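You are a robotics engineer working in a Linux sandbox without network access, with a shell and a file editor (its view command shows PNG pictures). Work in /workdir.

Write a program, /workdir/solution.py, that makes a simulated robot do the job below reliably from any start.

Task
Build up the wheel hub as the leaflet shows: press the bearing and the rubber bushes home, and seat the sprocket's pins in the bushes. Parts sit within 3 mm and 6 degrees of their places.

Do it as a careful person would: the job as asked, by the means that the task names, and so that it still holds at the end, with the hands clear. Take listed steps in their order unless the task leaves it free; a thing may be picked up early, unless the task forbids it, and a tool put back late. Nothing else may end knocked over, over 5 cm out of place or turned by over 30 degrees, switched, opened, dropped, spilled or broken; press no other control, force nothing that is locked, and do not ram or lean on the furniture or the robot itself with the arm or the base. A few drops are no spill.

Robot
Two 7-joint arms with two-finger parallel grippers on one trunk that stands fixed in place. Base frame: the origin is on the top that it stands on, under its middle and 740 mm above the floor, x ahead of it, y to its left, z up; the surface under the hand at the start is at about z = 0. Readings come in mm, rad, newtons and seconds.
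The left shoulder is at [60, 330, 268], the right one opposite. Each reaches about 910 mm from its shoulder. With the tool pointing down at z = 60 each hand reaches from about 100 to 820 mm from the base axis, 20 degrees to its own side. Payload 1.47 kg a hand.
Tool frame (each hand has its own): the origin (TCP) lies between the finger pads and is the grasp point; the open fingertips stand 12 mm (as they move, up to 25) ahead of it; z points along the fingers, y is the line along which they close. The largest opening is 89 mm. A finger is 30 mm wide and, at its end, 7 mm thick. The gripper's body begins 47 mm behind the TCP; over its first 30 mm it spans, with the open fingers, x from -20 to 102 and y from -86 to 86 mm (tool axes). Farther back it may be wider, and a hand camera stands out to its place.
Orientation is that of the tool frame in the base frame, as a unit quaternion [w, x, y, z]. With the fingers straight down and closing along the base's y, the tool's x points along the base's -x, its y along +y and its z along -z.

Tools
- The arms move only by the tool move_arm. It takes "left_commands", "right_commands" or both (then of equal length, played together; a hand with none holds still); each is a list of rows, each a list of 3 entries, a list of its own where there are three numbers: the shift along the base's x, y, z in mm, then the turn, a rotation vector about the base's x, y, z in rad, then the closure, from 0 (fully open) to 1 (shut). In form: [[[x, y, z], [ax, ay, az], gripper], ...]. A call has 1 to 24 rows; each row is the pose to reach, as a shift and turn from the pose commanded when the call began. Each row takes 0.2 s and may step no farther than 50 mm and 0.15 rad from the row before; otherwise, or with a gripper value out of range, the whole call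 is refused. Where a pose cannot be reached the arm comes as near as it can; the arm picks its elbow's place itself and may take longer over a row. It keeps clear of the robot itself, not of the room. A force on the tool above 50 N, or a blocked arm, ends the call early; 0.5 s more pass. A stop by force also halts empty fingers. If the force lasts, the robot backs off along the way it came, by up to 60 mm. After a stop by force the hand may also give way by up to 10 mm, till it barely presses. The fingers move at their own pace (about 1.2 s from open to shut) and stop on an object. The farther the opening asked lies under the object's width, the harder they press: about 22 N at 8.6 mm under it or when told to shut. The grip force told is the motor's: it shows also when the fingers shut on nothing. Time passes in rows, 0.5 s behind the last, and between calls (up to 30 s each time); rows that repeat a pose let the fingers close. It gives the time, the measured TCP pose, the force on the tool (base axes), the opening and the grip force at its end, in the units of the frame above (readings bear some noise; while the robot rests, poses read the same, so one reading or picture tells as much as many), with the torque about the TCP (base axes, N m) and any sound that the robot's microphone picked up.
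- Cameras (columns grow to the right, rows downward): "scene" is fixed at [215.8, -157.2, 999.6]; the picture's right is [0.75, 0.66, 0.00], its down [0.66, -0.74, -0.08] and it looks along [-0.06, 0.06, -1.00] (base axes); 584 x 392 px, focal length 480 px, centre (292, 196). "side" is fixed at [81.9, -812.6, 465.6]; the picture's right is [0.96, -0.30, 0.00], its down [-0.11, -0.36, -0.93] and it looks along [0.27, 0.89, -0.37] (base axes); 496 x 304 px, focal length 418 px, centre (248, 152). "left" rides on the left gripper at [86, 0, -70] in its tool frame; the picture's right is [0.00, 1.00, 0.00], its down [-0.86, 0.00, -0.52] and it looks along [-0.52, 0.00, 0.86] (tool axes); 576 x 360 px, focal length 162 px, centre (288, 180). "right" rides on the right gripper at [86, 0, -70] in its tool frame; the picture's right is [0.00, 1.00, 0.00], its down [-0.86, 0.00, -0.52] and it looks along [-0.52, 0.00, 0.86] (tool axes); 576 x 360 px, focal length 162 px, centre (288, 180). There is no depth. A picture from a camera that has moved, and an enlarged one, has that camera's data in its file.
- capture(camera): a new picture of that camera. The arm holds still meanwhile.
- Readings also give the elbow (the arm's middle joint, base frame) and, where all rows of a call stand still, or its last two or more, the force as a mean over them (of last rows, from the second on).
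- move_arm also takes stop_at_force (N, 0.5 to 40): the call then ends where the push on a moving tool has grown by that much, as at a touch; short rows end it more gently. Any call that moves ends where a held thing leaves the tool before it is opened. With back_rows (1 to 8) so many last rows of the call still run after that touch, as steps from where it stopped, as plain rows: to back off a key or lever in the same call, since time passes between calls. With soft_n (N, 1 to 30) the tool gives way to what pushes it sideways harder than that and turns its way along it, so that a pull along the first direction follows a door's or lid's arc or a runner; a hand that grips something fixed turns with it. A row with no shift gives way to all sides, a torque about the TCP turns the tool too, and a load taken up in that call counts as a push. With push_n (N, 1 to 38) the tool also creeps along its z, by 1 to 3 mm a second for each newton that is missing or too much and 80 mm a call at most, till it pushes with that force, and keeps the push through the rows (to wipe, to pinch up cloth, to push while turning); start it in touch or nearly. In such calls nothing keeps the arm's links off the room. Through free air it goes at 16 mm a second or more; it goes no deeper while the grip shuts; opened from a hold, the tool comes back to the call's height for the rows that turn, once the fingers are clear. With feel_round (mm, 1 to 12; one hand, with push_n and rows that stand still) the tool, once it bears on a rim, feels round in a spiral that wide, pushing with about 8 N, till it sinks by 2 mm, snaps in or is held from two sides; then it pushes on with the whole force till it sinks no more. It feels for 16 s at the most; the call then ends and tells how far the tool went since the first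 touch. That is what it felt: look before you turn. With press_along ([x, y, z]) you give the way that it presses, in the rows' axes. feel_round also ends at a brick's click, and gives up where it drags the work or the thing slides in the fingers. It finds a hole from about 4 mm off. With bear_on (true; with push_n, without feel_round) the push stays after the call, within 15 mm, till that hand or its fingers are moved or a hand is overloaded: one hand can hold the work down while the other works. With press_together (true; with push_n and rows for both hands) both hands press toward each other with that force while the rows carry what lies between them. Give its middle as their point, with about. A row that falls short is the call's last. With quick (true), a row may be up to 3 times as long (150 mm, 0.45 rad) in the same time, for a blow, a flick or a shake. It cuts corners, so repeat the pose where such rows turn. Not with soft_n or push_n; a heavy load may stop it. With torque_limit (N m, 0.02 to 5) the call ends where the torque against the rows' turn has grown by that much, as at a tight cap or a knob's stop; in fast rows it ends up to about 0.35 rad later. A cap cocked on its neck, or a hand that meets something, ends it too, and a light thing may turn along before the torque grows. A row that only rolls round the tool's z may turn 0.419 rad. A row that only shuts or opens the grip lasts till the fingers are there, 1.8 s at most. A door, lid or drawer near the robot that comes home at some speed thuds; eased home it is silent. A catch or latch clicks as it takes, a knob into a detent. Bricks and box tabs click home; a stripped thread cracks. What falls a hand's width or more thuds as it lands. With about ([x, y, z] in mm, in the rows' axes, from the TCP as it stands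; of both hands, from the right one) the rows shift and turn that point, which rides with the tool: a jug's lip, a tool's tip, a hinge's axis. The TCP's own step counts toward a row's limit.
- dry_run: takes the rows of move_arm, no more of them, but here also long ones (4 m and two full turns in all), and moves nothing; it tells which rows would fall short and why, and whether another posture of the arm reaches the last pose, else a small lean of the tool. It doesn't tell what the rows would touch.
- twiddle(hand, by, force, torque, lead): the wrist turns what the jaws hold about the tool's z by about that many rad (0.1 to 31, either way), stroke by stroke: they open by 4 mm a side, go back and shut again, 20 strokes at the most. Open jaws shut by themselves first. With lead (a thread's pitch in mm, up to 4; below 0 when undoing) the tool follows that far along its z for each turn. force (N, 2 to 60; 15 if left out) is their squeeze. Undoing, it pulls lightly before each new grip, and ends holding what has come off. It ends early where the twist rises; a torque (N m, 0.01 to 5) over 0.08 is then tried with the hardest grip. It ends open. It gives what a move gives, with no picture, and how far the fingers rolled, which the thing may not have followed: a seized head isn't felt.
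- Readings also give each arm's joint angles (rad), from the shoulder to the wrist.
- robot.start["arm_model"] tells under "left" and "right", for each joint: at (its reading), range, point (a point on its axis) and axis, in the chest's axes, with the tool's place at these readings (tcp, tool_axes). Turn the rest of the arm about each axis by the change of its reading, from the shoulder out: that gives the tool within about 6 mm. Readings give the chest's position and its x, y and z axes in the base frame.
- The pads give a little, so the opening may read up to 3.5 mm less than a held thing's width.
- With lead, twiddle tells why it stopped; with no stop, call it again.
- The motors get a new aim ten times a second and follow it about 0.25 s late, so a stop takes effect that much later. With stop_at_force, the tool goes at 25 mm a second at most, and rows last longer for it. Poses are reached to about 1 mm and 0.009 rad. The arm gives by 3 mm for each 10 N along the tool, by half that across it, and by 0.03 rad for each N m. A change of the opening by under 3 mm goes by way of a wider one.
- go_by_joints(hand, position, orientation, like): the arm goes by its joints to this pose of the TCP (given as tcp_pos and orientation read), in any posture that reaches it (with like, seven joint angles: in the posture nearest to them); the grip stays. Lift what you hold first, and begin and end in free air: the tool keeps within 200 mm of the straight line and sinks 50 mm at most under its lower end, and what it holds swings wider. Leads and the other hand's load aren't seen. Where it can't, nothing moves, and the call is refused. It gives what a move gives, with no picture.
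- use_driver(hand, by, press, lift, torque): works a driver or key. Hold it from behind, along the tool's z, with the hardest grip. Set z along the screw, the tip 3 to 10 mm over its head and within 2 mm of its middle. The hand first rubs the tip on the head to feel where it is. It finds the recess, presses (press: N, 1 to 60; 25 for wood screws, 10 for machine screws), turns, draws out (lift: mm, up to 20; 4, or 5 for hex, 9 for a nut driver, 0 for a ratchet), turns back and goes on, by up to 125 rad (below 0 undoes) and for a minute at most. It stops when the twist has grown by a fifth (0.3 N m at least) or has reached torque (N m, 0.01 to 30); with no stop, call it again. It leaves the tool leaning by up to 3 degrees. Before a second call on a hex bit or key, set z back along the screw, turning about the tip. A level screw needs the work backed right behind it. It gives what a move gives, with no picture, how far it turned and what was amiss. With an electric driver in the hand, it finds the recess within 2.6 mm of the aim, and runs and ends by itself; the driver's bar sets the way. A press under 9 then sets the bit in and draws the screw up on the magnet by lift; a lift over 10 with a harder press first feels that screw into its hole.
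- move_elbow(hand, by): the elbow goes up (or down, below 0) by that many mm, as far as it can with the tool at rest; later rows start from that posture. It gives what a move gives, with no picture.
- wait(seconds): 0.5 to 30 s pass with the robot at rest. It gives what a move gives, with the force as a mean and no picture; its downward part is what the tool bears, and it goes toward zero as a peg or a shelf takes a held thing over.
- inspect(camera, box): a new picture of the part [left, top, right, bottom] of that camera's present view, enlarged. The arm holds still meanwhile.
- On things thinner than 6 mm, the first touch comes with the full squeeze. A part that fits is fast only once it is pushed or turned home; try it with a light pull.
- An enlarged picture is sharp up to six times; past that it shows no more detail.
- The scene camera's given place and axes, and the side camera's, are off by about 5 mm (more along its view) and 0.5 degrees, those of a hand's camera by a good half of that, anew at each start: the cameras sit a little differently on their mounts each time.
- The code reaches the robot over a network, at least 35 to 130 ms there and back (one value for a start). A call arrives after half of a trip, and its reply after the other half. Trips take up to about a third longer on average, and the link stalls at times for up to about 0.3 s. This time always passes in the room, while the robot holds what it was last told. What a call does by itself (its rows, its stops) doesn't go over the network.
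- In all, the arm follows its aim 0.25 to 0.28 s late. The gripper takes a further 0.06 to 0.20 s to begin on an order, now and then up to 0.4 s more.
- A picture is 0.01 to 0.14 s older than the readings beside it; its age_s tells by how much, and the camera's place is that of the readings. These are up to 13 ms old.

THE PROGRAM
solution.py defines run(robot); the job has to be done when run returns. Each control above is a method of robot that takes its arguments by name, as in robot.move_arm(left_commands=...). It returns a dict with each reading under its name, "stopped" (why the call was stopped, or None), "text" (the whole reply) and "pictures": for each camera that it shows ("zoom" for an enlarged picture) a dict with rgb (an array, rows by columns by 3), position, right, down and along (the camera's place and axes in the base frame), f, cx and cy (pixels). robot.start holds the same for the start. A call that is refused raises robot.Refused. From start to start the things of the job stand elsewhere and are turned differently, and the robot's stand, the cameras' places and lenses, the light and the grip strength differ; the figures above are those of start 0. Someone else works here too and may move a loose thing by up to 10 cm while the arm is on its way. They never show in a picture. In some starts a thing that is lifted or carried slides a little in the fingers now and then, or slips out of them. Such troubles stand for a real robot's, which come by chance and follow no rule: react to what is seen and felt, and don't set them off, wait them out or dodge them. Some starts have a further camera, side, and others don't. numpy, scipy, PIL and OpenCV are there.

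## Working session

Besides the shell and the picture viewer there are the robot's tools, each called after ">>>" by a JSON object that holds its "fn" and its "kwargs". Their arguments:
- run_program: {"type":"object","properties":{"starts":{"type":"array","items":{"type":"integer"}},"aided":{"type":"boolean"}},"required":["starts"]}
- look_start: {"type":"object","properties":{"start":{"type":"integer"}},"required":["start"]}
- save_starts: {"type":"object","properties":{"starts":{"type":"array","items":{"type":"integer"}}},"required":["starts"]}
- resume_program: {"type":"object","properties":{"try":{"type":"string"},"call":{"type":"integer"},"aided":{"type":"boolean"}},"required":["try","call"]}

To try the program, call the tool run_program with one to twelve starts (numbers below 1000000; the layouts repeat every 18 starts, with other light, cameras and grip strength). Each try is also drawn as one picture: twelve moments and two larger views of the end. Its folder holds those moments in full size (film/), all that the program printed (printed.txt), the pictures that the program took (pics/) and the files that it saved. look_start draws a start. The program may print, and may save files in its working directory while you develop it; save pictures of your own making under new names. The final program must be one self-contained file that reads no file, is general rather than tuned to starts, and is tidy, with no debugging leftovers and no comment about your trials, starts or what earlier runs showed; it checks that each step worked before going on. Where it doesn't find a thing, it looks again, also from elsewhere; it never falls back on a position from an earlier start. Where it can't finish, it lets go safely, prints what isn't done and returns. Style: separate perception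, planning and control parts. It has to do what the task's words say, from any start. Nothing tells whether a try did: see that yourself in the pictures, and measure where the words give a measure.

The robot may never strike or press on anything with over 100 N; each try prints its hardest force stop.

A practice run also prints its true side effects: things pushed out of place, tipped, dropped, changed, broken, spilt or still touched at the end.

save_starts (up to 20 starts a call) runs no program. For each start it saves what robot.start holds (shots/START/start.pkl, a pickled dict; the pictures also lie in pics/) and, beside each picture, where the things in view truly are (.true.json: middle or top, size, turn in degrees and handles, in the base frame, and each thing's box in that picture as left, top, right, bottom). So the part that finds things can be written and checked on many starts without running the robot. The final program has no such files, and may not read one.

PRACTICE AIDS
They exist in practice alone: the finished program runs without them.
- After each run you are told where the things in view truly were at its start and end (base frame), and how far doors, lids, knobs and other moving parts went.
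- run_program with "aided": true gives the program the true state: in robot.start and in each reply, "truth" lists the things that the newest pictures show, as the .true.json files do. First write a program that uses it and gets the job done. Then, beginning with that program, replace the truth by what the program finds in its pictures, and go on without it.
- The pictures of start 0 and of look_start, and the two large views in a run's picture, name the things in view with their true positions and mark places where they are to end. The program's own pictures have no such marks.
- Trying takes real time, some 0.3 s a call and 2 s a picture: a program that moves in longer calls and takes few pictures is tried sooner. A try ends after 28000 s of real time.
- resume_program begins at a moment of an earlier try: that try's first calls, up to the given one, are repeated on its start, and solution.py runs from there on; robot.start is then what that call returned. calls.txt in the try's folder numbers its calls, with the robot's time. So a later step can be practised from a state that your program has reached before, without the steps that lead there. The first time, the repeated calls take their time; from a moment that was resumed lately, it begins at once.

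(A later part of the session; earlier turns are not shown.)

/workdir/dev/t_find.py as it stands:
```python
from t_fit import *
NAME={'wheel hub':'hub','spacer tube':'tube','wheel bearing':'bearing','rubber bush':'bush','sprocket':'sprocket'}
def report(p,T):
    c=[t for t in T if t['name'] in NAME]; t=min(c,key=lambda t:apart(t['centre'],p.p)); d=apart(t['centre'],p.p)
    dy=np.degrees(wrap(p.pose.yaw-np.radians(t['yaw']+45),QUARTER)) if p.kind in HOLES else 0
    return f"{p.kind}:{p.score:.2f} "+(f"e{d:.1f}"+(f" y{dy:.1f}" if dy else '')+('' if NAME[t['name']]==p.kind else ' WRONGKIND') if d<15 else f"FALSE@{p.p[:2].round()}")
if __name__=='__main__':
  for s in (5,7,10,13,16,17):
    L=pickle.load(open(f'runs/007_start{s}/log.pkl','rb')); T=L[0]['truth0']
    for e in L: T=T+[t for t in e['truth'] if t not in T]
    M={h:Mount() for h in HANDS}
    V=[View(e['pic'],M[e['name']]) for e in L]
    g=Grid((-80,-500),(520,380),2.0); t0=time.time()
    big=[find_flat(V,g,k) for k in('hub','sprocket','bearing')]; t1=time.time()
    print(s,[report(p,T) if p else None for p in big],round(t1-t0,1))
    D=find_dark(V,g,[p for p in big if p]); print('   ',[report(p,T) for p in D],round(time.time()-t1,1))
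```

```bash
cd /workdir && cat src/e_plan.py
```

```text
# ======================================================================================
# Planning
# ======================================================================================

SIDE = {"left": 1.0, "right": -1.0}
FULL_GAP = 89.0
SAFE_HEIGHT = 340.0     # of the TCP, over everything that stands on the bench
MOST_ROLL = 2.3         # of the last joint; beyond it the elbow swings out
GRIP_DEPTH = {"tube": 12.0, "bearing": 6.0, "bush": 11.0, "sprocket": 15.0}     # fingertips under the top
STANDOFF = 50.0         # from which a part is looked at before it is taken
ALL_YAWS = np.radians(np.arange(0, 360, 15))
TILTS = np.radians([0, 12, -12, 20, -20, 28, -30, -42])
STEEPEST = (-1.2, 0.6)  # tilts with which the hand can come down to the table
DETOUR = 5.0            # cost of putting a part down to take it anew
HOPELESS = 25.0         # a cost from which on a way isn't tried


@dataclass(frozen=True)
class Aim:
    """A pose of the tool in which the fingers close along a level line."""
    p: np.ndarray
    yaw: float
    tilt: float = 0.0

    @classmethod
    def of(cls, pose):
        yaw = heading(pose.R[:, 1]) + QUARTER
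        return cls(pose.p, yaw, float(np.arctan2(-pose.R[:, 2] @ ray(yaw), -pose.R[2, 2])))

    @property
    def pose(self):
        return Pose(self.p, tool_axes(self.yaw, self.tilt))

    def back(self, by):
        return replace(self, p=self.p - by * self.pose.R[:, 2])

    def at(self, z):
        return replace(self, p=at_height(self.p, z))

    def arm_heading(self, hand):
        return heading(self.back(150).p - SHOULDER[hand])

    def roll(self, hand):
        """How far the hand is turned from the plane of its arm."""
        return wrap(self.yaw - self.arm_heading(hand))

    def within_roll(self, hand):
        """The same pose, with the yaw counted the way that the last joint can turn."""
        return replace(self, yaw=self.arm_heading(hand) + self.roll(hand))


@dataclass(frozen=True)
class Load:
    """A part in the hand, with its pose in the tool's frame."""
    kind: str
    pose: Pose

    def at(self, tool):
        return Part(self.kind, tool @ self.pose)

    @property
    def endwise(self):
        return abs(self.pose.R[1, 2]) > 0.7

    @property
    def width(self):
        return SIZE[self.kind][2] if self.endwise else grip_width(self.kind)

    @property
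    def tilt(self):
        """The tilt of the tool at which the part is upright."""
        return QUARTER if self.endwise else wrap(np.arctan2(-self.pose.R[0, 2], -self.pose.R[2, 2]), np.pi)

    @property
    def contact(self):
        """Length of the line along which the pads bear on the part."""
        radius, _, height = SIZE[self.kind]
        along = np.arange(NUT_TOP if self.kind == "sprocket" else 1.5, height - 1, 0.5) - height / 2
        line = self.pose.p + np.arange(-radius, radius, 0.5)[:, None] * UP if self.endwise else self.pose.apply(along[:, None] * UP)
        return 0.5 * np.sum((np.abs(line[:, 0]) < 15) & (line[:, 2] < fingertip(self.width)))

    def aim(self, p, yaw, tilt):
        """The tool that holds the part's middle at p."""
        return Aim(p - tool_axes(yaw, tilt) @ self.pose.p, yaw, tilt)

    def overhang(self, tool):
        """How far the part stands out under the fingertips."""
        return lowest_tip(tool, self.width) - self.at(tool).foot


@dataclass(frozen=True)
class Way:
    """A way to do something: with which hand, in what pose, and how wide its fingers stand."""
    cost: float
    hand: str
    aim: Aim
    gap: float


def grip_width(kind):
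    return 2 * (BOSS_RADIUS if kind == "sprocket" else SIZE[kind][0])


def lowest_tip(tool, gap):
    return tool.apply([[x, 0, fingertip(gap)] for x in (-15, 15)])[:, 2].min()


def footprint(part):
    radius, _, height = SIZE[part.kind]
    return HUB_FLANGE if part.kind == "hub" else np.hypot(radius, height / 2) if part.fallen else radius


@lru_cache(maxsize=None)
def hand_surface(gap):
    solids = hand_solids(ORIGIN, gap)
    return np.concatenate([solid.surface(6 if k < 6 else 12) for k, solid in enumerate(solids)])


class Scene:
    """What is known of the bench: the hub with what sits in it, the loose parts, and
    everything else as a cloud of points."""

    def __init__(self):
        self.hub = None
        self.seated = []        # poses in the hub's frame
        self.loose = []
        self.cloud = np.zeros((0, 3))
        self.tree = None
        self.failures = []      # ways that didn't work out
        self.searched = []      # places where a close look found nothing

    def assembly(self):
        return [self.hub, *carried(self.seated, self.hub.pose)]

    def parts(self):
        return self.loose + (self.assembly() if self.hub else [])

    def free_slots(self, kind):
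        """The places in the hub, in its frame, that wait for a part of this kind."""
        places = PITCH * ray(QUARTER * np.arange(4)) if kind == "bush" else [ORIGIN.p]
        slots = [standing(kind, place, floor=HOME[kind] - self.hub.p[2]) for place in places]
        return [slot for slot in slots if all(np.linalg.norm(slot.p - part.p) > 1 for part in self.seated)]

    def in_hub(self, slot):
        return carried([slot], self.hub.pose)[0]

    def stock(self, kind):
        """The clearest loose parts of a kind, as many as are still needed at most."""
        parts = sorted((part for part in self.loose if part.kind == kind), key=lambda part: -part.score)
        return parts[:len(self.free_slots(kind))]

    def doubted(self, parts):
        """The parts, the clearest first; one counts for less where a close look has found nothing."""
        parts = [replace(part, score=part.score - 0.15 * sum(apart(part.p, place) < 12 for place in self.searched)) for part in parts]
        return sorted(parts, key=lambda part: -part.score)

    def lacks(self, kind):
        return len(self.stock(kind)) < len(self.free_slots(kind))

    def add(self, part):
        """A part that has been found: in a place of its own in the hub, or loose."""
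        for slot in self.free_slots(part.kind):
            sunk = part.top < HUB_TOP if part.kind == "tube" else part.foot < RIM[part.kind] - 2
            if sunk and part.pose.lean < 0.6 and apart(part.p, self.in_hub(slot).p) < 4:
                self.seated.append(slot)
                return
        self.loose.append(part)
        self.explain([part])

    def map_obstacles(self, points):
        """Keep the raised points that are neither the robot's nor a part's."""
        for solid in POST:
            points = points[solid.distance(points) > 15]
        for shoulder in SHOULDER.values():
            points = points[np.hypot(*(points - shoulder)[:, :2].T) > np.interp(points[:, 2], [120, 220], [85, 170])]
        cells, counts = np.unique(np.round(points / 5).astype(int), axis=0, return_counts=True)
        self.cloud = 5.0 * cells[counts > 1]
        self.explain(self.parts())

    def explain(self, parts):
        """Take the points of these parts out of the cloud, and stand the rest on the table."""
        for part in parts:
            level = np.c_[self.cloud[:, :2], np.zeros(len(self.cloud))] - at_height(part.p, 0)
            self.cloud = self.cloud[np.linalg.norm(level, axis=1) > footprint(part) + 12]
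        if len(self.cloud):
            self.cloud = self.cloud[cKDTree(self.cloud).query_ball_point(self.cloud, 13, return_length=True) >= 8]
        columns = [self.cloud - drop * UP for drop in range(0, 280, 10)]
        points = np.unique(np.concatenate([column[column[:, 2] > 0] for column in columns]), axis=0)
        self.tree = cKDTree(points) if len(points) else None

    def room(self, tool, gap, load=None, touching=()):
        """How much nearer the hand and its load could safely come to anything, up to 30 mm.
        Parts that they are meant to touch don't count."""
        points = tool.apply(hand_surface(int(round(gap))))
        room = points[np.abs(tool.local(points)[:, 2]) > 30, 2].min() - 8
        if load:
            points = np.concatenate([points] + [solid.surface(8) for solid in part_solids(load.at(tool))])
        if self.tree:
            room = min(room, self.tree.query(points, distance_upper_bound=45)[0].min() - 12)
        solids = [(solid, 6) for solid in POST + ARM_BASES]
        solids += [(solid, 3) for part in self.parts() if all(apart(part.p, other.p) > 1 for other in touching)
                   for solid in part_solids(part)]
        for solid, margin in solids:
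            if solid.distance(tool.p) < 220:
                room = min(room, solid.distance(points).min() - margin)
        return float(min(room, 30.0))


def arm_room(hand, tool):
    """How far the arm is from being folded right up, or from meeting the other one's shoulder."""
    wrist, other = np.array([0, 0, -WRIST_BACK]), SHOULDER[OTHER[hand]]
    x, y, z = tool.local(SHOULDER[hand]) - wrist
    return min(np.hypot(np.hypot(x, y) - WRIST_OFFSET, z) - 135,
               apart(tool.apply(wrist), other) - 180, apart(tool.apply(CAMERA), other) - 120)


def cramped(room):
    """Cost of having only this much room."""
    return max(0.0, 20 - room) / 8 + (10 - 2 * room if room < 0 else 0.0)


def awkward(hand, aim):
    """Cost of a posture: a wrist near its stop, a folded or stretched arm, a reach across."""
    reach, roll = apart(aim.back(150).p, SHOULDER[hand]), abs(aim.roll(hand))
    return (8 * max(0.0, roll - MOST_ROLL + 0.3) + 0.1 * roll + 3 * abs(aim.tilt) + cramped(arm_room(hand, aim.pose))
            + max(0.0, reach - 560) / 40 + max(0.0, -SIDE[hand] * aim.p[1]) / 250)


def rate(scene, aims, gaps, touching=(), hands=HANDS):
    """The ways to come down to these aims, the cheapest first. The fingers stand as wide as there is room for."""
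    def effort(hand, aim):
        failed = [way.aim for way in scene.failures if way.hand == hand and apart(way.aim.p, aim.p) < 40]
        again = sum(4 * np.exp(-4 * wrap(aim.yaw - other.yaw) ** 2 - 30 * (aim.tilt - other.tilt) ** 2) for other in failed)
        return max(awkward(hand, aim), awkward(hand, aim.back(STANDOFF))) + again

    ways = []
    for aim in aims:
        efforts = {hand: effort(hand, aim) for hand in hands}
        for gap in gaps if min(efforts.values()) < HOPELESS else ():
            room = min(scene.room(aim.back(by).pose, gap, touching=touching) for by in (0, STANDOFF))
            ways += [Way(cramped(room) + (gaps[0] - gap) / 15 + efforts[hand], hand, aim.within_roll(hand), gap) for hand in hands]
            if room > 8:
                break
    return cheapest(ways)


def cheapest(ways, now=None):
    """The ways that are worth trying, in order; from a pose that the hand has now, turning costs too."""
    return sorted((way for way in ways if way.cost < HOPELESS),
                  key=lambda way: way.cost + (0.3 * abs(way.aim.yaw - now.yaw) if now else 0))


def tips_at(place, corner, yaw, tilt, gap):
    """The tool with the middle of its fingertips over a place and their lowest corner at this height."""
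    aim = Aim(place - tool_axes(yaw, tilt)[:, 2] * fingertip(gap), yaw, tilt)
    return aim.at(aim.p[2] + corner - lowest_tip(aim.pose, gap))


def grip_aim(part, yaw, tilt):
    """The tool round a standing part, with the fingers clear of what it stands on."""
    floor = part.foot + (NUT_TOP if part.kind == "sprocket" else 0)
    corner = max(part.top - GRIP_DEPTH[part.kind] - 6 * abs(np.sin(tilt)), floor + 2.5)
    return tips_at(part.p - np.sign(tilt) * 6 * np.cos(tilt) * ray(yaw), corner, yaw, tilt, grip_width(part.kind))


def held(part, tool):
    return Load(part.kind, tool.inverse() @ part.pose)


def fits_in(load):
    """Whether a part held like this can be put into the hub."""
    overhang = load.overhang(Aim(ORIGIN.p, 0.0, load.tilt).pose)
    return abs(load.tilt) < STEEPEST[1] and overhang > (17.0 if load.kind == "tube" else 3.2)


def stands_up(load):
    """Whether a part held like this can be stood on the table."""
    return STEEPEST[0] < load.tilt < STEEPEST[1] and load.overhang(Aim(ORIGIN.p, 0.0, load.tilt).pose) > 0.5


def placings(scene, load, home, hands=HANDS, yaws=ALL_YAWS):
    """Ways to put a held part into its place in the hub."""
    if not fits_in(load):
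        return []
    aims = [load.aim(home.p, yaw, load.tilt) for yaw in yaws]
    aims = [aim.at(aim.p[2] + max(0.0, HUB_TOP + 1.5 - lowest_tip(aim.pose, load.width))) for aim in aims]
    return rate(scene, aims, [load.width + 12], scene.assembly(), hands)


def grasps(scene, part, home):
    """Ways to take a standing part, with the cost of then getting it to its place."""
    def least(ways, hand):
        return min((way.cost for way in ways if way.hand == hand), default=HOPELESS)

    width, ways, direct = grip_width(part.kind), [], HOPELESS
    for tilt in TILTS if part.kind != "sprocket" else TILTS[:5]:
        if ways and ways[0].cost < 6 * abs(tilt):
            break
        onward = placings(scene, held(part, grip_aim(part, 0.0, tilt).pose), home, yaws=ALL_YAWS[::2])
        direct = min(direct, *(least(onward, hand) for hand in HANDS))
        ways = cheapest(ways + [replace(way, cost=way.cost + min(least(onward, way.hand), direct + DETOUR)) for way in
                                rate(scene, [grip_aim(part, yaw, tilt) for yaw in ALL_YAWS], [width + 22, width + 10], [part])])
    return ways


def rescues(scene, part):
    """Ways to take a part that lies or leans: by its sides so that it can be stood up, or
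    any way, to lay it where there is more room."""
    radius, ways = SIZE[part.kind][0], []
    quarters = (0, 2, 1, 3) if part.pose.lean > 1.25 and part.kind != "sprocket" else (0, 2)
    corners = {max(2.5, round(part.p[2] - depth)) for depth in (radius - 3, radius / 2, 2, -3, -8)}
    for yaw, tilt in product(heading(part.pose.R[:, 2]) + QUARTER * np.array(quarters), np.radians([0, 14, -14, 28, -28, 35, -42])):
        options = []
        for along, corner in product(range(-24, 25, 2), corners):
            aim = tips_at(part.p + along * ray(yaw), corner, yaw, tilt, grip_width(part.kind))
            load = held(part, aim.pose)
            if load.contact > 5 and aim.pose.local(part.p)[2] > -5:
                options.append((max(0, 14 - load.contact) / 2 + abs(along) / 20 + 2 * DETOUR * (not stands_up(load)), aim, load))
        options.sort(key=lambda option: option[0])
        for cost, aim, load in options[:4] + options[4::len(options) // 8 + 1]:
            rated = rate(scene, [aim], [load.width + 18, load.width + 8], [part])
            ways += [replace(way, cost=way.cost + cost) for way in rated]
    return cheapest(ways)


def pressings(scene, home):
    """Ways to press on a part with the shut fingertips. Tilted, they bear with an edge, beside its bore."""
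    aims = []
    for tilt in TILTS[:3]:
        tip = np.array([np.sign(tilt) * (15 - SIZE[home.kind][1]), 0, fingertip(0)])
        aims += [Aim(home.p - tool_axes(yaw, tilt) @ tip, yaw, tilt) for yaw in ALL_YAWS]
    aims = [aim.at(aim.p[2] + home.top - lowest_tip(aim.pose, 0)) for aim in aims]
    return rate(scene, aims, [0.0], scene.assembly())


def lookouts(scene, hand, place, height):
    """Poses from which the camera looks down on a place."""
    return rate(scene, [Aim(at_height(place - 20 * ray(yaw), height), yaw) for yaw in ALL_YAWS], [FULL_GAP], hands=[hand])


def lookouts_round(scene, hand, place, lowest=140):
    """Three ways to look down on a place, turned well apart."""
    def cost(triple):
        return sum(way.cost for way in triple) + 6 * np.linalg.norm(ray([way.aim.yaw for way in triple]).mean(0))

    best = {}
    for way in cheapest(replace(way, cost=way.cost + up / 20) for up in (0, 30, 70) for way in lookouts(scene, hand, place, lowest + up)):
        best.setdefault(round(wrap(way.aim.yaw), 2), way)
    return sorted(min(combinations(best.values(), 3), key=cost, default=()), key=lambda way: SIDE[hand] * way.aim.yaw)


def trace(hand, corners, step=40.0, swing=0.13):
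    """Poses from corner to corner, a row apart, that keep away from the arm's own foot."""
    poses = []
    for a, b in zip(corners, corners[1:]):
        nearest = min(230.0, apart(a.p, SHOULDER[hand]), apart(b.p, SHOULDER[hand]))
        length = max(np.linalg.norm(b.p - a.p) / step, np.hypot(b.yaw - a.yaw, b.tilt - a.tilt) / swing)
        shares = np.linspace(0, 1, 101)
        out = a.p + shares[:, None] * (b.p - a.p) - SHOULDER[hand]
        out[:, :2] *= np.maximum(1, nearest / np.hypot(*out[:, :2].T))[:, None]
        rows = np.r_[0, np.maximum(np.linalg.norm(np.diff(out, axis=0), axis=1) / step, length / 100).cumsum()]
        for share in np.interp(np.linspace(0, rows[-1], int(np.ceil(rows[-1] - 0.01)) + 1), rows, shares)[1:]:
            p = SHOULDER[hand] + [np.interp(share, shares, column) for column in out.T]
            poses.append(Aim(p, a.yaw + share * (b.yaw - a.yaw), a.tilt + share * (b.tilt - a.tilt)).pose)
    return poses or [corners[-1].pose]


def route(scene, hand, start, goal, gap, load=None):
    """Corners of a way to the goal that keeps clear of everything, and its least room."""
    def room_at(pose):
        return min(scene.room(pose, gap, load), arm_room(hand, pose) + 10)

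    goal = goal.within_roll(hand)
    high = max(start.p[2], goal.p[2])
    heights = [z for z in (high, high + 30, high + 70, high + 130) if z < SAFE_HEIGHT] + [max(high, SAFE_HEIGHT)]
    middle = np.array([190.0, (start.p[1] + goal.p[1]) / 2 * 0.7, 0.0])
    wanted = min(15.0, room_at(start.pose), room_at(goal.pose)) - 1
    best, best_room = None, -np.inf
    for z in heights:
        a, b = start.at(z), goal.at(z)
        ways = [[a, b], [a, replace(a, p=b.p), b], [a, replace(b, p=a.p), b],
                [a, replace(a, p=at_height(middle, z)), replace(b, p=at_height(middle, z)), b]]
        for way in ways:
            corners, room = [start, *way, goal], np.inf
            for pose in trace(hand, corners, 22.0, 0.18):
                room = min(room, room_at(pose))
                if room <= best_room:
                    break
            if room > best_room:
                best, best_room = corners, room
            if best_room >= wanted:
                return best, best_room
    return best, best_room


def survey_stations(shift):
    """Poses of both hands for the pictures of the whole bench, in groups of three for stereo."""
    groups = []
    for x, forward in ((385, -50), (75, 50)):
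        group = []
        for dx, dy in ((0, 0), (forward, 0), (forward, 50)):
            aims = {}
            for hand, y in (("left", 100), ("right", -130 if x < 200 else -170)):
                yaw = -SIDE[hand] * np.radians(150)
                camera = np.array([x + dx, y + SIDE[hand] * dy, SAFE_HEIGHT]) + np.array(shift) * [1, SIDE[hand], 1]
                aims[hand] = Aim(camera - CAMERA[0] * ray(yaw), yaw)
            group.append(aims)
        groups.append(group)
    return groups


def parking(hand):
    return Aim(np.array([260.0, SIDE[hand] * 590, SAFE_HEIGHT + 20]), -SIDE[hand] * 0.2)


def past_load(aim, hub):
    """The pose drawn back so that the camera sees the hub past a wide part in the hand."""
    camera, along = aim.pose.apply(CAMERA), aim.pose.R[:, 2]
    seen = camera + along * (HUB_TOP - camera[2]) / along[2]
    return replace(aim, p=aim.p + at_height(hub.p - seen, 0) + 6 * ray(aim.yaw))


def line_up(tool, load, home):
    """The pose of the tool, turned as little as can be, in which its load is at home."""
    axes = load.at(tool).pose.R
    axis = axes[:, 2] * np.sign(axes[2, 2])
    normal = np.cross(axis, UP)
    correction = turn(unit(normal) * np.arcsin(np.linalg.norm(normal)))
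    if load.kind == "sprocket":
        correction = turn(wrap(home.pose.yaw - heading((correction @ axes)[:, 0]), QUARTER) * UP) @ correction
    return Pose(home.p - correction @ tool.R @ load.pose.p, correction @ tool.R)


def free_spots(scene, near, kind, most=4):
    """Places on the table with room all round them, where both hands can work."""
    places = Grid((130, -300), (370, 240), 15.0).points(5).reshape(-1, 3)
    solids = POST[:1] + ARM_BASES + [solid for part in scene.parts() for solid in part_solids(part)]
    gaps = np.min([solid.distance(places) for solid in solids], 0)
    if scene.tree:
        gaps = np.minimum(gaps, scene.tree.query(places + 15 * UP)[0] - 15)
    folded = np.max([240 - np.linalg.norm((places - shoulder)[:, :2], axis=1) for shoulder in SHOULDER.values()], 0)
    costs = (np.maximum(0, 70 + SIZE[kind][0] - gaps) + np.maximum(0, folded)) / 10 + np.linalg.norm((places - near)[:, :2], axis=1) / 200
    spots = []
    for k in np.argsort(costs):
        if len(spots) < most and gaps[k] > SIZE[kind][0] + 10 and all(apart(places[k], spot) > 50 for spot in spots):
            spots.append(places[k])
    return spots


def depositings(scene, hand, load, now):
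    """Ways to put a held part on the table: upright if it can be stood up, else as it is."""
    for tilt in (load.tilt, now.tilt) if stands_up(load) else (now.tilt,):
        ways = []
        for order, spot in enumerate(free_spots(scene, now.p, load.kind)):
            aims = [load.aim(spot, yaw, tilt) for yaw in ALL_YAWS]
            aims = [aim.at(aim.p[2] - min(load.at(aim.pose).foot, lowest_tip(aim.pose, load.width) - 1)) for aim in aims]
            ways += [replace(way, cost=way.cost + order / 2) for way in rate(scene, aims, [load.width + 16], hands=[hand])]
        if cheapest(ways):
            return cheapest(ways, now)
    return []
```

```bash
cd /workdir && cat src/g_job.py
```

```text
# ======================================================================================
# Control: the job
# ======================================================================================

STEPS = ["tube", "bearing", "bush", "bush", "bush", "bush", "sprocket"]     # the leaflet's order
ATTEMPTS = 8
DOWNWARD = (0.236, 0.0, 0.764, 0.528)       # the piece of a hand camera's view that is under it
BENCH = Grid((-90, -520), (540, 400), 2.0)
STRAY_HEIGHTS = (8.0, 14.0, 21.0, 29.0, 52.0, 60.0, 67.0, 74.0)       # of the middle of a part that has fallen


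class Job:
    def __init__(self, robot):
        self.arms = Arms(robot)
        self.scene = Scene()
        self.surveys = 0
        self.hand = None        # the hand that is at work, while the other is parked
        self.way = None         # the way that is being tried

    # ---- getting about

    def rise(self, hand):
        """Out of the work and up to the safe height."""
        aim = self.arms.aim(hand)
        if aim.p[2] < SAFE_HEIGHT - 5:
            clear = aim.back(40) if abs(aim.tilt) > 0.1 else aim
            self.arms.follow({hand: trace(hand, [aim, clear, clear.at(SAFE_HEIGHT)])}, rest=0)

    def fly(self, goals):
        """Both hands, or one, at the safe height."""
        paths = {hand: trace(hand, [self.arms.aim(hand), goal.within_roll(hand)]) for hand, goal in goals.items()}
        if self.arms.follow(paths, rest=3):
            raise Setback("an arm was stopped on its way")

    def take_over(self, hand):
        if hand != self.hand:
            self.rise(OTHER[hand])
            self.fly({OTHER[hand]: parking(OTHER[hand])})
            self.arms.lift_elbow(OTHER[hand])
            self.hand = hand

    def travel(self, hand, goal, opening=None):
        load = self.arms.load[hand]
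        if opening is not None:
            self.arms.opening[hand] = opening
        gap = load.width if load else max(self.arms.opening[hand], self.arms.gap(hand))
        corners, _ = route(self.scene, hand, self.arms.aim(hand), goal, gap, load)
        if self.arms.follow({hand: trace(hand, corners, 25.0 if load else 40.0)}, rest=3):
            raise Setback(f"the {hand} arm was stopped on its way")
        if np.linalg.norm(self.arms.pose(hand).p - goal.p) > 15:
            raise Setback(f"the {hand} arm fell short")

    def first_in_reach(self, ways):
        """The first of the ways that its arm can go; the hand at work is preferred a little."""
        ways = sorted(ways, key=lambda way: way.cost + (0.3 * abs(way.aim.yaw - self.arms.aim(way.hand).yaw)
                                                        if way.hand == self.hand else 1.0))
        for hand in dict.fromkeys(way.hand for way in ways):
            self.take_over(hand)
            for way in [way for way in ways if way.hand == hand][:12]:
                start, over = self.arms.aim(hand), way.aim.back(STANDOFF)
                height = max(start.p[2], over.p[2] + 60)
                if self.arms.reaches(hand, [start, start.at(height), over.at(height), over, way.aim]):
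                    self.way = way
                    return way
                self.scene.failures.append(way)
        return None

    # ---- looking

    def survey(self):
        """Look over the whole bench with both hands; each time from a little elsewhere."""
        arms, scene = self.arms, self.scene
        shift = [(0, 0, 0), (-30, 60, 30), (40, -20, 60), (0, 140, 60)][self.surveys % 4]
        self.surveys += 1
        self.hand = None
        for hand in HANDS:
            self.rise(hand)
            arms.opening[hand] = FULL_GAP
        stereo = []
        for group in survey_stations(shift):
            shots = []
            for goals in group:
                self.fly(goals)
                if not shots:
                    for hand in HANDS:
                        arms.lift_elbow(hand)
                    self.fly(goals)
                shots.append([arms.picture(hand, DOWNWARD) for hand in HANDS])
            stereo += [(middle, [first, last]) for first, middle, last in zip(*shots)]
        views = [view for reference, partners in stereo for view in (reference, *partners)]
        clouds = [(reference, raised_points(reference, partners)) for reference, partners in stereo]
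        scene.loose = []
        if not self.locate_hub(views, BENCH) and not scene.hub:
            raise Setback("the hub wasn't found")
        scene.map_obstacles(np.concatenate([view.camera.apply(points) for view, points in clouds]))
        for hand in HANDS:
            if not arms.mount[hand].measured:
                self.calibrate(hand)
        found = scene.doubted(find_parts(views, BENCH, scene.assembly()))
        scene.loose = [part for part in found if part.score > LEAST_SCORE[part.kind]]
        scene.map_obstacles(np.concatenate([view.camera.apply(points) for view, points in clouds]))
        return views

    def locate_hub(self, views, grid):
        """Search pictures for the hub; what sits in it tells which way it is turned."""
        hub = find_flat(views, grid, "hub")
        if hub:
            turns = [Pose(hub.p, turn(k * QUARTER * UP) @ hub.pose.R) for k in range(4)]
            fits = [fit(views, [Part("hub", pose), *carried(self.scene.seated, pose)]) for pose in turns]
            self.scene.hub = best_of(fits)
        return bool(hub)

    def see_hub(self, hand):
        """Measure the hub from where the hand is; gives the picture, or None if the hub isn't there."""
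        arms, scene = self.arms, self.scene
        load = arms.load[hand]
        view = arms.look(hand, at_height(scene.hub.p, HUB_TOP), 66)
        others = [load.at(view.tool)] if load else []
        play = ON_TABLE if view.mount.measured else (30, 30, 10, 0.02, 0.02, 0.3)
        hub = fit([view], slide_onto([view], scene.assembly(), 12, others=others), play, others=others, reaches=(5, 2.5, 1.2, 0.7))
        if hub.score < 0.6:
            return None
        scene.hub = standing("hub", hub.p, hub.pose.yaw, score=hub.score)
        return view

    def seek_hub(self, hand):
        """The hub has been moved: look about from higher up."""
        place, views = self.scene.hub.p, []
        for height in (215, 260):
            ways = cheapest(lookouts(self.scene, hand, place, height), self.arms.aim(hand))
            self.travel(hand, ways[0].aim if ways else self.arms.aim(hand).at(height))
            views.append(self.arms.picture(hand, (0.17, 0.0, 0.83, 0.66)))
        if not self.locate_hub(views, Grid(place - 190, place + 190, 2.0)):
            self.scene.loose = []
            raise Setback("the hub isn't where it was")

    def calibrate(self, hand):
        """Find how the hand's camera sits, from pictures of the hub taken all round it."""
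        arms, scene = self.arms, self.scene
        self.take_over(hand)
        for _ in range(3):
            views = []
            for way in lookouts_round(scene, hand, scene.hub.p):
                self.travel(hand, way.aim, FULL_GAP)
                views.append(self.see_hub(hand))
                if not views[-1]:
                    self.seek_hub(hand)
                    break
            if views and all(views):
                mount = arms.mount[hand]
                hub = fit(views, scene.assembly(), mount=mount, reaches=(7, 5, 3, 2, 1.2, 0.7))
                if min(fit([view], [hub], reaches=()).score for view in views) > 0.6:
                    scene.hub, mount.measured = hub, True
                    return
                mount.offset = np.zeros(6)
        raise Setback(f"the {hand} camera couldn't be calibrated")

    def see_load(self, hand):
        """Measure how the part sits in the fingers."""
        arms = self.arms
        load = arms.load[hand]
        view = arms.look(hand, load.at(arms.pose(hand)).p, SIZE[load.kind][0] + 14)
        part = fit_in_hand(view, load.at(view.tool))
        if part.score < 0.35:
            raise Setback(f"the {load.kind} can't be made out in the hand")
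        arms.load[hand] = held(part, view.tool)

    def sits(self, hand, slot):
        """Whether a picture shows the part in its place."""
        home = self.scene.in_hub(slot)
        return bool(fit_seated([self.arms.look(hand, at_height(home.p, home.top), SIZE[home.kind][0] + 14)], home))

    def look_round(self, place, lowest):
        """Pictures of a place from three sides, by the hand that gets there best."""
        tours = filter(None, (lookouts_round(self.scene, hand, place, lowest) for hand in HANDS))
        views = []
        for way in min(tours, key=lambda tour: sum(way.cost for way in tour) + (tour[0].hand != self.hand), default=()):
            self.take_over(way.hand)
            self.travel(way.hand, way.aim, FULL_GAP)
            views.append(self.arms.look(way.hand, at_height(place, 25), 95))
        return views

    def examine(self, kind, place):
        """Look closely for a part near a place, whatever its pose."""
        scene, views = self.scene, []
        for _ in range(2):
            views += self.look_round(place, 180 if kind == "sprocket" else 140)
            if views and apart(place, scene.hub.p) < 60:
                scene.hub = settle(views, scene.hub, 8) or scene.hub
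                scene.seated += [slot for slot in scene.free_slots(kind) if fit_seated(views, scene.in_hub(slot))]
            if not scene.lacks(kind):
                return
            strays = find_strays(views, Grid(place - 110, place + 110, 1.5), kind, scene.parts(), STRAY_HEIGHTS)
            part = credible(views, best_of(strays))
            if not part:
                scene.searched.append(place)
                return
            if apart(part.p, place) < 45:
                break
            place = part.p
        scene.add(part)

    def gather(self, kind):
        """Find the parts of a kind: those that stand on the table, then any that have fallen."""
        scene = self.scene
        views = self.survey()
        if scene.lacks(kind):
            strays = scene.doubted(find_strays(views, BENCH, kind, scene.parts(), STRAY_HEIGHTS[1:2], 14))[:3]
            for suspect in sorted(strays + [replace(scene.hub, score=0.5)], key=lambda part: -part.score):
                if scene.lacks(kind):
                    self.examine(kind, suspect.p)

    # ---- handling

    def choose(self, kind):
        """The part to take next: one that has fallen, else the nearest to the hand at work."""
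        return max(self.scene.stock(kind), default=None,
                   key=lambda part: (part.fallen or part.foot > 3, SIDE[self.hand or "left"] * part.p[1]))

    def pick(self, part, slot):
        """Take a loose part."""
        arms, scene = self.arms, self.scene
        way = self.first_in_reach(rescues(scene, part) if part.fallen else grasps(scene, part, scene.in_hub(slot)))
        if not way:
            scene.loose.remove(part)
            scene.searched.append(part.p)
            raise Setback(f"neither hand can take the {part.kind}")
        hand = way.hand
        self.travel(hand, way.aim.back(STANDOFF), way.gap)
        view = arms.look(hand, part.p, SIZE[part.kind][0] + 22)
        scene.loose.remove(part)
        seen = confirm(view, part, scene.parts())
        if seen:
            scene.loose.append(seen)
        else:
            self.examine(part.kind, part.p)
        if not seen or seen.kind != part.kind:
            raise Setback(f"the {part.kind} isn't where it was")
        aim = Aim.of(seen.pose @ part.pose.inverse() @ way.aim.pose)
        arms.settle(hand, aim.back(STANDOFF - 15).pose, 1.0)
        if arms.feel_to(hand, aim.pose, 6):
            arms.line(hand, aim.back(STANDOFF).pose)
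            raise Setback(f"the fingers met something on their way to the {part.kind}")
        arms.settle(hand, aim.pose, 1.0)
        load = held(seen, arms.pose(hand))
        arms.fingers(hand, 0.0)
        scene.loose.remove(seen)
        if abs(arms.gap(hand) - load.width + 0.5) > 2.5:
            arms.fingers(hand, way.gap)
            arms.line(hand, aim.back(STANDOFF).pose)
            raise Setback(f"the fingers didn't close on the {part.kind}")
        arms.load[hand] = Load(part.kind, Pose(load.pose.p * [1, 0, 1], load.pose.R))
        arms.line(hand, aim.back(STANDOFF).pose, 15.0, rest=0)

    def put_down(self, hand):
        """Put the held part on a free spot of the table; gives it as it was let go."""
        arms, scene = self.arms, self.scene
        load = arms.load[hand]
        way = self.first_in_reach(depositings(scene, hand, load, arms.aim(hand)))
        if not way:
            raise Setback(f"there is no room to put the {load.kind} down")
        aim = way.aim
        self.travel(hand, aim.at(aim.p[2] + 25))
        arms.feel_to(hand, aim.at(aim.p[2] + 4).pose, 4)
        arms.feel_to(hand, aim.at(aim.p[2] - 1.5).pose, 2.5, step=1.0)
        part = load.at(arms.pose(hand))
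        arms.load[hand] = None
        arms.fingers(hand, way.gap)
        arms.line(hand, aim.back(STANDOFF).pose, 15.0, rest=0)
        return part

    def set_aside(self, hand):
        """Put the held part down so that it can be taken anew."""
        part = self.put_down(hand)
        if part.fallen:
            self.examine(part.kind, part.p)
        else:
            self.scene.loose.append(standing(part.kind, part.p, part.pose.yaw, score=1.0))

    def hover(self, hand, slot):
        """Bring the held part over its place in the hub and measure both; tells whether the hand can put it there."""
        arms, scene = self.arms, self.scene
        for _ in range(3):
            load, home = arms.load[hand], scene.in_hub(slot)
            yaws = ALL_YAWS
            if load.kind == "sprocket":
                yaws = home.pose.yaw - load.at(Aim(home.p, 0.0, load.tilt).pose).pose.yaw + QUARTER * np.arange(4)
            way = self.first_in_reach(placings(scene, load, home, [hand], yaws))
            if not way:
                return False
            aim = load.aim(home.p + (max(RIM[load.kind], HUB_TOP) + 28 - home.foot) * UP, way.aim.yaw, way.aim.tilt)
            self.travel(hand, past_load(aim, scene.hub) if load.kind == "sprocket" else aim)
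            if not self.see_hub(hand):
                self.seek_hub(hand)
            elif apart(scene.in_hub(slot).p, home.p) < 15:
                if load.kind == "sprocket":
                    self.travel(hand, aim)
                self.see_load(hand)
                return fits_in(arms.load[hand])
        raise Setback("the hub couldn't be measured")

    def insert(self, hand, slot):
        """Lower the held part into its place as far as the fingers allow."""
        arms, scene = self.arms, self.scene
        load, home = arms.load[hand], scene.in_hub(slot)
        kind = load.kind
        lined_up = line_up(arms.pose(hand), load, home)

        def with_foot_at(z):
            return lined_up.shifted((z - home.foot) * UP)

        def foot():
            return load.at(arms.pose(hand)).foot

        deepest = max(home.foot, HUB_TOP + 1.5 - load.overhang(lined_up))
        entered = min(RIM[kind] - 1.5, max(deepest + 2.5, RIM[kind] - 6))
        over = max(RIM[kind], HUB_TOP)
        arms.settle(hand, with_foot_at(over + 6))
        touched = arms.feel_to(hand, with_foot_at(deepest - 3 * (kind == "sprocket")), 3, step=2.0)
        if foot() > deepest + 2 or kind == "bearing" and (touched or foot() > entered):
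            arms.ease_in(hand)
        if foot() > entered:
            arms.bear_down(hand, 4, feel_round=3)
        if foot() > entered or not (touched if kind == "sprocket" else self.see_hub(hand) and apart(scene.in_hub(slot).p, home.p) < 4):
            arms.line(hand, with_foot_at(over + 28), 10.0)
            raise Setback(f"the {kind} didn't go in")

    def let_go(self, hand):
        arms = self.arms
        load, arms.load[hand] = arms.load[hand], None
        arms.fingers(hand, load.width + 12)
        arms.line(hand, arms.pose(hand).shifted(40 * UP), 15.0, rest=0)

    def bring(self, kind, index):
        """Fetch a part and leave it in its place in the hub."""
        arms, scene = self.arms, self.scene
        for _ in range(5):
            if not any(arms.load.values()):
                if not scene.hub or scene.lacks(kind):
                    self.gather(kind)
                if len(scene.seated) > index:
                    return
                if not self.choose(kind):
                    raise Setback(f"no {kind} was found")
                self.pick(self.choose(kind), scene.free_slots(kind)[0])
            hand, slot = self.hand, scene.free_slots(kind)[0]
            if self.hover(hand, slot):
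                self.insert(hand, slot)
                self.let_go(hand)
                if not self.sits(hand, slot):
                    raise Setback(f"the {kind} isn't seen in its place")
                scene.seated.append(slot)
                return
            self.set_aside(hand)
        raise Setback(f"the {kind} couldn't be brought to the hub")

    def press_home(self, slot):
        """Press on a part with the shut fingertips; tells whether its top then is where it belongs."""
        arms = self.arms
        home = self.scene.in_hub(slot)
        way = self.first_in_reach(pressings(self.scene, home))
        if not way:
            raise Setback(f"neither hand can press on the {home.kind}")
        hand, aim = way.hand, way.aim
        self.travel(hand, aim.at(aim.p[2] + 34), 0.0)
        arms.fingers(hand, 0.0)
        arms.settle(hand, aim.at(aim.p[2] + 18).pose, 1.0)
        touched = arms.feel_to(hand, aim.at(aim.p[2] - 4).pose, 4, step=2.0)
        proud = lowest_tip(arms.pose(hand), 0) - home.top
        for force in (15, 15, 28) if touched else ():
            arms.feel_to(hand, aim.at(aim.p[2] + max(proud - 20, -3 - force / 2)).pose, force, step=1.0)
            proud = lowest_tip(arms.pose(hand), 0) - home.top
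            if proud < 1.0:
                break
        arms.line(hand, aim.at(aim.p[2] + 45).pose, 15.0)
        return touched and proud < 1.8 and self.sits(hand, slot)

    def do_step(self, index):
        kind, seated = STEPS[index], self.scene.seated
        if len(seated) <= index:
            self.bring(kind, index)
        if kind != "tube" and not self.press_home(seated[index]):
            del seated[index]
            raise Setback(f"the {kind} isn't home")

    def withdraw(self):
        """Put down whatever is held, and take the hands clear."""
        for hand in HANDS:
            if self.arms.load[hand]:
                self.put_down(hand)
            self.rise(hand)

    def persist(self, action, *arguments):
        """Try something till it works, each time by another way if there is one; tells whether it did."""
        for _ in range(ATTEMPTS):
            self.way = None
            try:
                action(*arguments)
                return True
            except Setback as setback:
                print(f"Setback: {setback}")
                self.scene.failures += filter(None, [self.way])
        return False


def run(robot):
    job = Job(robot)
    done = 0
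    while done < len(STEPS) and job.persist(job.do_step, done):
        done += 1
    job.persist(job.withdraw)
    print("Not done: " + ", ".join(STEPS[done:]) if STEPS[done:] else "The hub is built up.")
```

```bash
cd /workdir; ls runs | tail -20; cat dev/t_cloud.py dev/replay.py dev/shim.py dev/drop.py
```

```text
007_start16
007_start17
007_start5
007_start7
008_start0
008_start7
009_start0
009_start7
010_start7
011_start1
011_start2
011_start3
011_start4
011_start5
011_start6
012_start0
013_start0
013_start8
014_start0
014_start8
from replay import *
def survey_views(V,first=0):
    ns=sorted(V)[first:first+12]; W=[V[n] for n in ns]; st=[]
    for g in (0,6):
        for h in (0,1): st.append((W[g+2+h],[W[g+h],W[g+4+h]]))
    return W,st
if __name__=='__main__':
  ims=[]
  for run in sys.argv[1:]:
    V,M=load(run); W,st=survey_views(V)
    sc=Scene(); sc.map_obstacles(np.concatenate([r.camera.apply(raised_points(r,p)) for r,p in st]))
    g=Grid((-200,-700),(750,600),2.0)
    tot=0;cnt=0
    for r,p in st:
        c=r.covers(g,0)[...,None]; tot=tot+r.from_above(g,0)*c; cnt=cnt+c
    im=((np.exp(tot/np.maximum(cnt,1))-20).clip(0,255)).astype('uint8').copy()
    for q in sc.cloud[np.argsort(sc.cloud[:,2])]:
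        col=cv2.applyColorMap(np.uint8([[min(255,q[2])]]),cv2.COLORMAP_JET)[0,0,::-1].tolist()
        cv2.circle(im,tuple(((q[:2]-g.low)/2).astype(int).tolist()),1,col,-1)
    for x in range(0,701,100): cv2.putText(im,str(x),(int((x+200)/2)-10,12),0,.35,(255,255,255)); cv2.line(im,(int((x+200)/2),15),(int((x+200)/2),22),(255,255,255))
    for y in range(-600,601,100): cv2.putText(im,str(y),(0,int((y+700)/2)+3),0,.35,(255,255,255))
    ims.append(im)
  sheet(ims,len(ims),scale=1)
from t_find import *
def load(run,calibrated=True):
    D=pickle.load(open(f'/workdir/runs/{run}/views.pkl','rb')); M={h:Mount() for h in HANDS}; V={}
    if calibrated:
        for h in HANDS: M[h].offset=D['mounts'][h]
    for e in D['views']:
        R=e['given'][1]
        v=View(dict(rgb=cv2.imdecode(e['png'],1)[...,::-1],position=e['given'][0],right=R[:,0],down=R[:,1],along=R[:,2],f=e['f'],cx=e['centre'][0]+.5,cy=e['centre'][1]+.5),M[e['hand']])
        v.tool=Pose(*e['tool']); v.screens+=finger_solids(v.tool,e['gap']); v.truth=e['truth']; v.hand=e['hand']; v.gap=e['gap']
        v.load=e['load'] and Load(e['load'][0],Pose(*e['load'][1:])); v.parts=[Part(k,Pose(p,R)) for k,p,R in e.get('scene',[])]; V[e['n']]=v
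    return V,M
def show(run,ns,cols=3,scale=.8):
    V,_=load(run); ims=[]
    for n in ns:
        im=np.clip(255*(V[n].rgb/255)**.75,0,255).astype('uint8').copy(); cv2.putText(im,str(n),(4,16),0,.6,(255,255,0),1); ims.append(im)
    sheet(ims,cols,scale=scale)
if __name__=='__main__': show(sys.argv[1],eval(sys.argv[2]),*[eval(a) for a in sys.argv[3:]])
# ---- development trace
import time as _time, pickle as _pickle, traceback as _tb
np.set_printoptions(precision=1, suppress=True, linewidth=200)
_T = {'log': [], 'truth': [], 'depth': 0, 'views': [], 'n': 0}
_NAME = {'wheel hub': 'hub', 'spacer tube': 'tube', 'wheel bearing': 'bearing', 'rubber bush': 'bush', 'sprocket': 'sprocket'}
def _log(*a):
    _T['log'].append('  ' * _T['depth'] + ' '.join(str(x) for x in a))
def _s(x):
    if isinstance(x, Part):
        t = [t for t in _T['truth'] if _NAME.get(t['name']) == x.kind]
        e = ''
        if t:
            t = min(t, key=lambda t: np.linalg.norm(t['centre'] - x.p))
            e = f" true{t['centre']} tilt{t['tilt']}" + (f" yaw{(t['yaw'] + 45) % 90:.0f}" if x.kind in HOLES else '')
        return f"<{x.kind} {x.p} lean{np.degrees(x.pose.lean):.1f} yaw{np.degrees(x.pose.yaw) % 90:.1f} s{x.score:.2f}{e}>"
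    if isinstance(x, Aim): return f"Aim({x.p} {np.degrees(x.yaw):.0f} {np.degrees(x.tilt):.0f})"
    if isinstance(x, Way): return f'Way({x.cost:.1f} {x.hand} {_s(x.aim)} {x.gap:.0f})'
    if isinstance(x, list) and x and isinstance(x[0], Way): return f'{len(x)} ways'
    if isinstance(x, Pose): return f"Pose({x.p})"
    if isinstance(x, list) and x and isinstance(x[0], View): return f'{len(x)} views'
    if isinstance(x, (list, tuple)): return '[' + ', '.join(_s(v) for v in x) + ']'
    if isinstance(x, View): return 'View'
    if isinstance(x, float): return f'{x:.1f}'
    return str(x)[:60]
class _Robot:
    def __init__(s, r): s._r = r; s.start = r.start; s.Refused = r.Refused
    def __getattr__(s, name):
        f = getattr(s._r, name)
        def call(**kw):
            _T['n'] += 1
            r = f(**kw)
            if r.get('truth') and r.get('pictures'): _T['truth'] = r['truth']
            if name == 'move_arm':
                o = {k: v for k, v in kw.items() if 'commands' not in k}
                hs = [h for h in HANDS if h + '_commands' in kw]
                _log(f"#{_T['n']} t{r['t']}", len(kw[hs[0] + '_commands']), o or '', *[f"{h[0]} {np.array(r[h + '_tcp_pos'])} F{np.array(r[h + '_contact_force'])} gap{r[h + '_finger_gap']} j7 {r[h + '_joint angles'][6]:.1f} el{r[h + '_elbow'][2]:.0f},{r[h + '_joint angles'][2]:.1f}" for h in hs],
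                     str(r['stopped'] or '')[:150], *[f'{k[:30]}:{str(v)[:110]}' for k, v in r.items() if not k.startswith(('left_', 'right_', 'chest', 'stop')) and 'joints allow' not in k and k not in ('t', 'text', 'truth', 'pictures')])
            elif name == 'dry_run':
                if 'every row' not in r['text']: _log(f"#{_T['n']} dry", r['text'][:200].replace('\n', ' '))
            elif name == 'move_elbow': _log(f"#{_T['n']} t{r['t']}", name, kw, r[kw['hand'] + '_joint angles'], r[kw['hand'] + '_elbow'], r[kw['hand'] + '_tcp_pos'], r['stopped'])
            else: _log(f"#{_T['n']}", name, *kw.values())
            return r
        return call
def _trace(owner, name, after=None):
    f = owner[name] if isinstance(owner, dict) else getattr(owner, name)
    def g(*a, **k):
        _log(name, *[_s(x) for x in a[0 if isinstance(owner, dict) else 1:] if not isinstance(x, (Scene, Grid, list))])
        _T['depth'] += 1; t0 = _time.process_time()
        try:
            r = f(*a, **k)
            if r is not None or after: _log('->', _s(r), after(*a) if after else '', f'cpu{_time.process_time() - t0:.1f}')
            return r
        except Exception as e:
            _log('!!', repr(e)); raise
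        finally: _T['depth'] -= 1
    if isinstance(owner, dict): owner[name] = g
    else: setattr(owner, name, g)
_after = {'see_hub': lambda j, *a: _s(j.scene.hub), 'survey': lambda j: _s(j.scene.parts()),
          'calibrate': lambda j, h: f'{j.arms.mount[h].offset[:3]} {np.degrees(j.arms.mount[h].offset[3:])} ' + _s(j.scene.hub),
          'see_load': lambda j, h, *a: f'inhand {j.arms.load[h].pose.p}' if j.arms.load[h] else ''}
for _n, _f in list(vars(Job).items()):
    if callable(_f) and not _n.startswith('_') and _n not in ('choose', 'rise', 'fly', 'persist', 'take_over'): _trace(Job, _n, _after.get(_n))
for _n in ('confirm', 'fit_in_hand', 'find_strays', 'fit_seated'):
    if _n in globals(): _trace(globals(), _n)
_route = route
def route(*a):
    c, room = _route(*a); _log('route', len(c), f'z{c[2].p[2]:.0f} room {room:.0f}'); return c, room
_picture = Arms.picture
def _pic(self, hand, box):
    v = _picture(self, hand, box)
    ok, jpg = cv2.imencode('.png', v.rgb.astype('uint8')[..., ::-1])
    l = self.load[hand]
    _T['views'].append(dict(n=_T['n'], hand=hand, png=jpg, given=(v.given.p, v.given.R), f=v.f, centre=v.centre, tool=(v.tool.p, v.tool.R), gap=self.gap(hand),
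                            scene=_T['scene'](), truth=_T['truth'], load=l and (l.kind, l.pose.p, l.pose.R)))
    _T['arms'] = self
    return v
Arms.picture = _pic
_init = Job.__init__
def _init2(self, robot):
    _init(self, robot); _T['job'] = self
    _T['scene'] = lambda: [(p.kind, p.p, p.pose.R) for p in self.scene.parts()]
Job.__init__ = _init2
_run = run
def run(robot):
    _T['truth'] = robot.start.get('truth', [])
    try:
        _run(_Robot(robot))
    except Exception:
        print(_tb.format_exc()[-900:])
    finally:
        open('trace.txt', 'w').write('\n'.join(_T['log']))
        _pickle.dump(dict(views=_T['views'], mounts={h: m.offset for h, m in _T['arms'].mount.items()}), open('views.pkl', 'wb'))
# ---- practice only: let each part go once on its way
_D = {'done': set(), 'at': None, 'rng': None}
_DROP = dict(kinds=('tube', 'bearing', 'bush', 'sprocket'), span=(0.3, 7.5), share=1.0)
_send = Arms.send
def _send2(self, commands, **options):
    job = _T['job']; hand = job.hand; load = hand and self.load[hand]
    if _D['rng'] is None: _D['rng'] = np.random.default_rng(int(abs(self.robot.start['left_tcp_pos'][0] * 1000 + self.robot.start['pictures']['left']['rgb'].sum())))
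    key = len(job.scene.seated)
    if not load: _D['at'] = None
    elif key not in _D['done'] and load.kind in _DROP['kinds']:
        _D['done'].add(key)
        if _D['rng'].random() < _DROP['share']: _D['at'] = self.reading['t'] + _D['rng'].uniform(*_DROP['span']); _D['t0'] = self.reading['t']
    if load and _D['at'] and not options and hand in commands:
        rows = commands[hand]; k = max(0, int((_D['at'] - self.reading['t']) / 0.2) - 2)
        if k < len(rows):
            _D['at'] = None
            rows = [[a, b, g if i < k else 1 - (load.width + 14) / 89] for i, (a, b, g) in enumerate(rows[:k + 5])]
            rows += [rows[-1]] * 2 if len(rows) < k + 3 else []
            before = self.pose(hand); p = load.at(Pose(before.p + rows[min(k + 2, len(rows) - 1)][0], before.R)).p
            self.reading = self.robot.move_arm(**{hand + '_commands': rows[:24]})
            self.reading = self.robot.move_arm(**{hand + '_commands': [[[0, 0, 0], [0, 0, 0], 1.0]] * 2})
            _log('TESTDROP', load.kind, p, f'hubdist {apart(p, job.scene.hub.p):.0f}')
            self.load[hand] = None
            raise Dropped(f'test drop of {load.kind} at z{p[2]:.0f}, {apart(p, job.scene.hub.p):.0f} from hub')
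    return _send(self, commands, **options)
Arms.send = _send2
```

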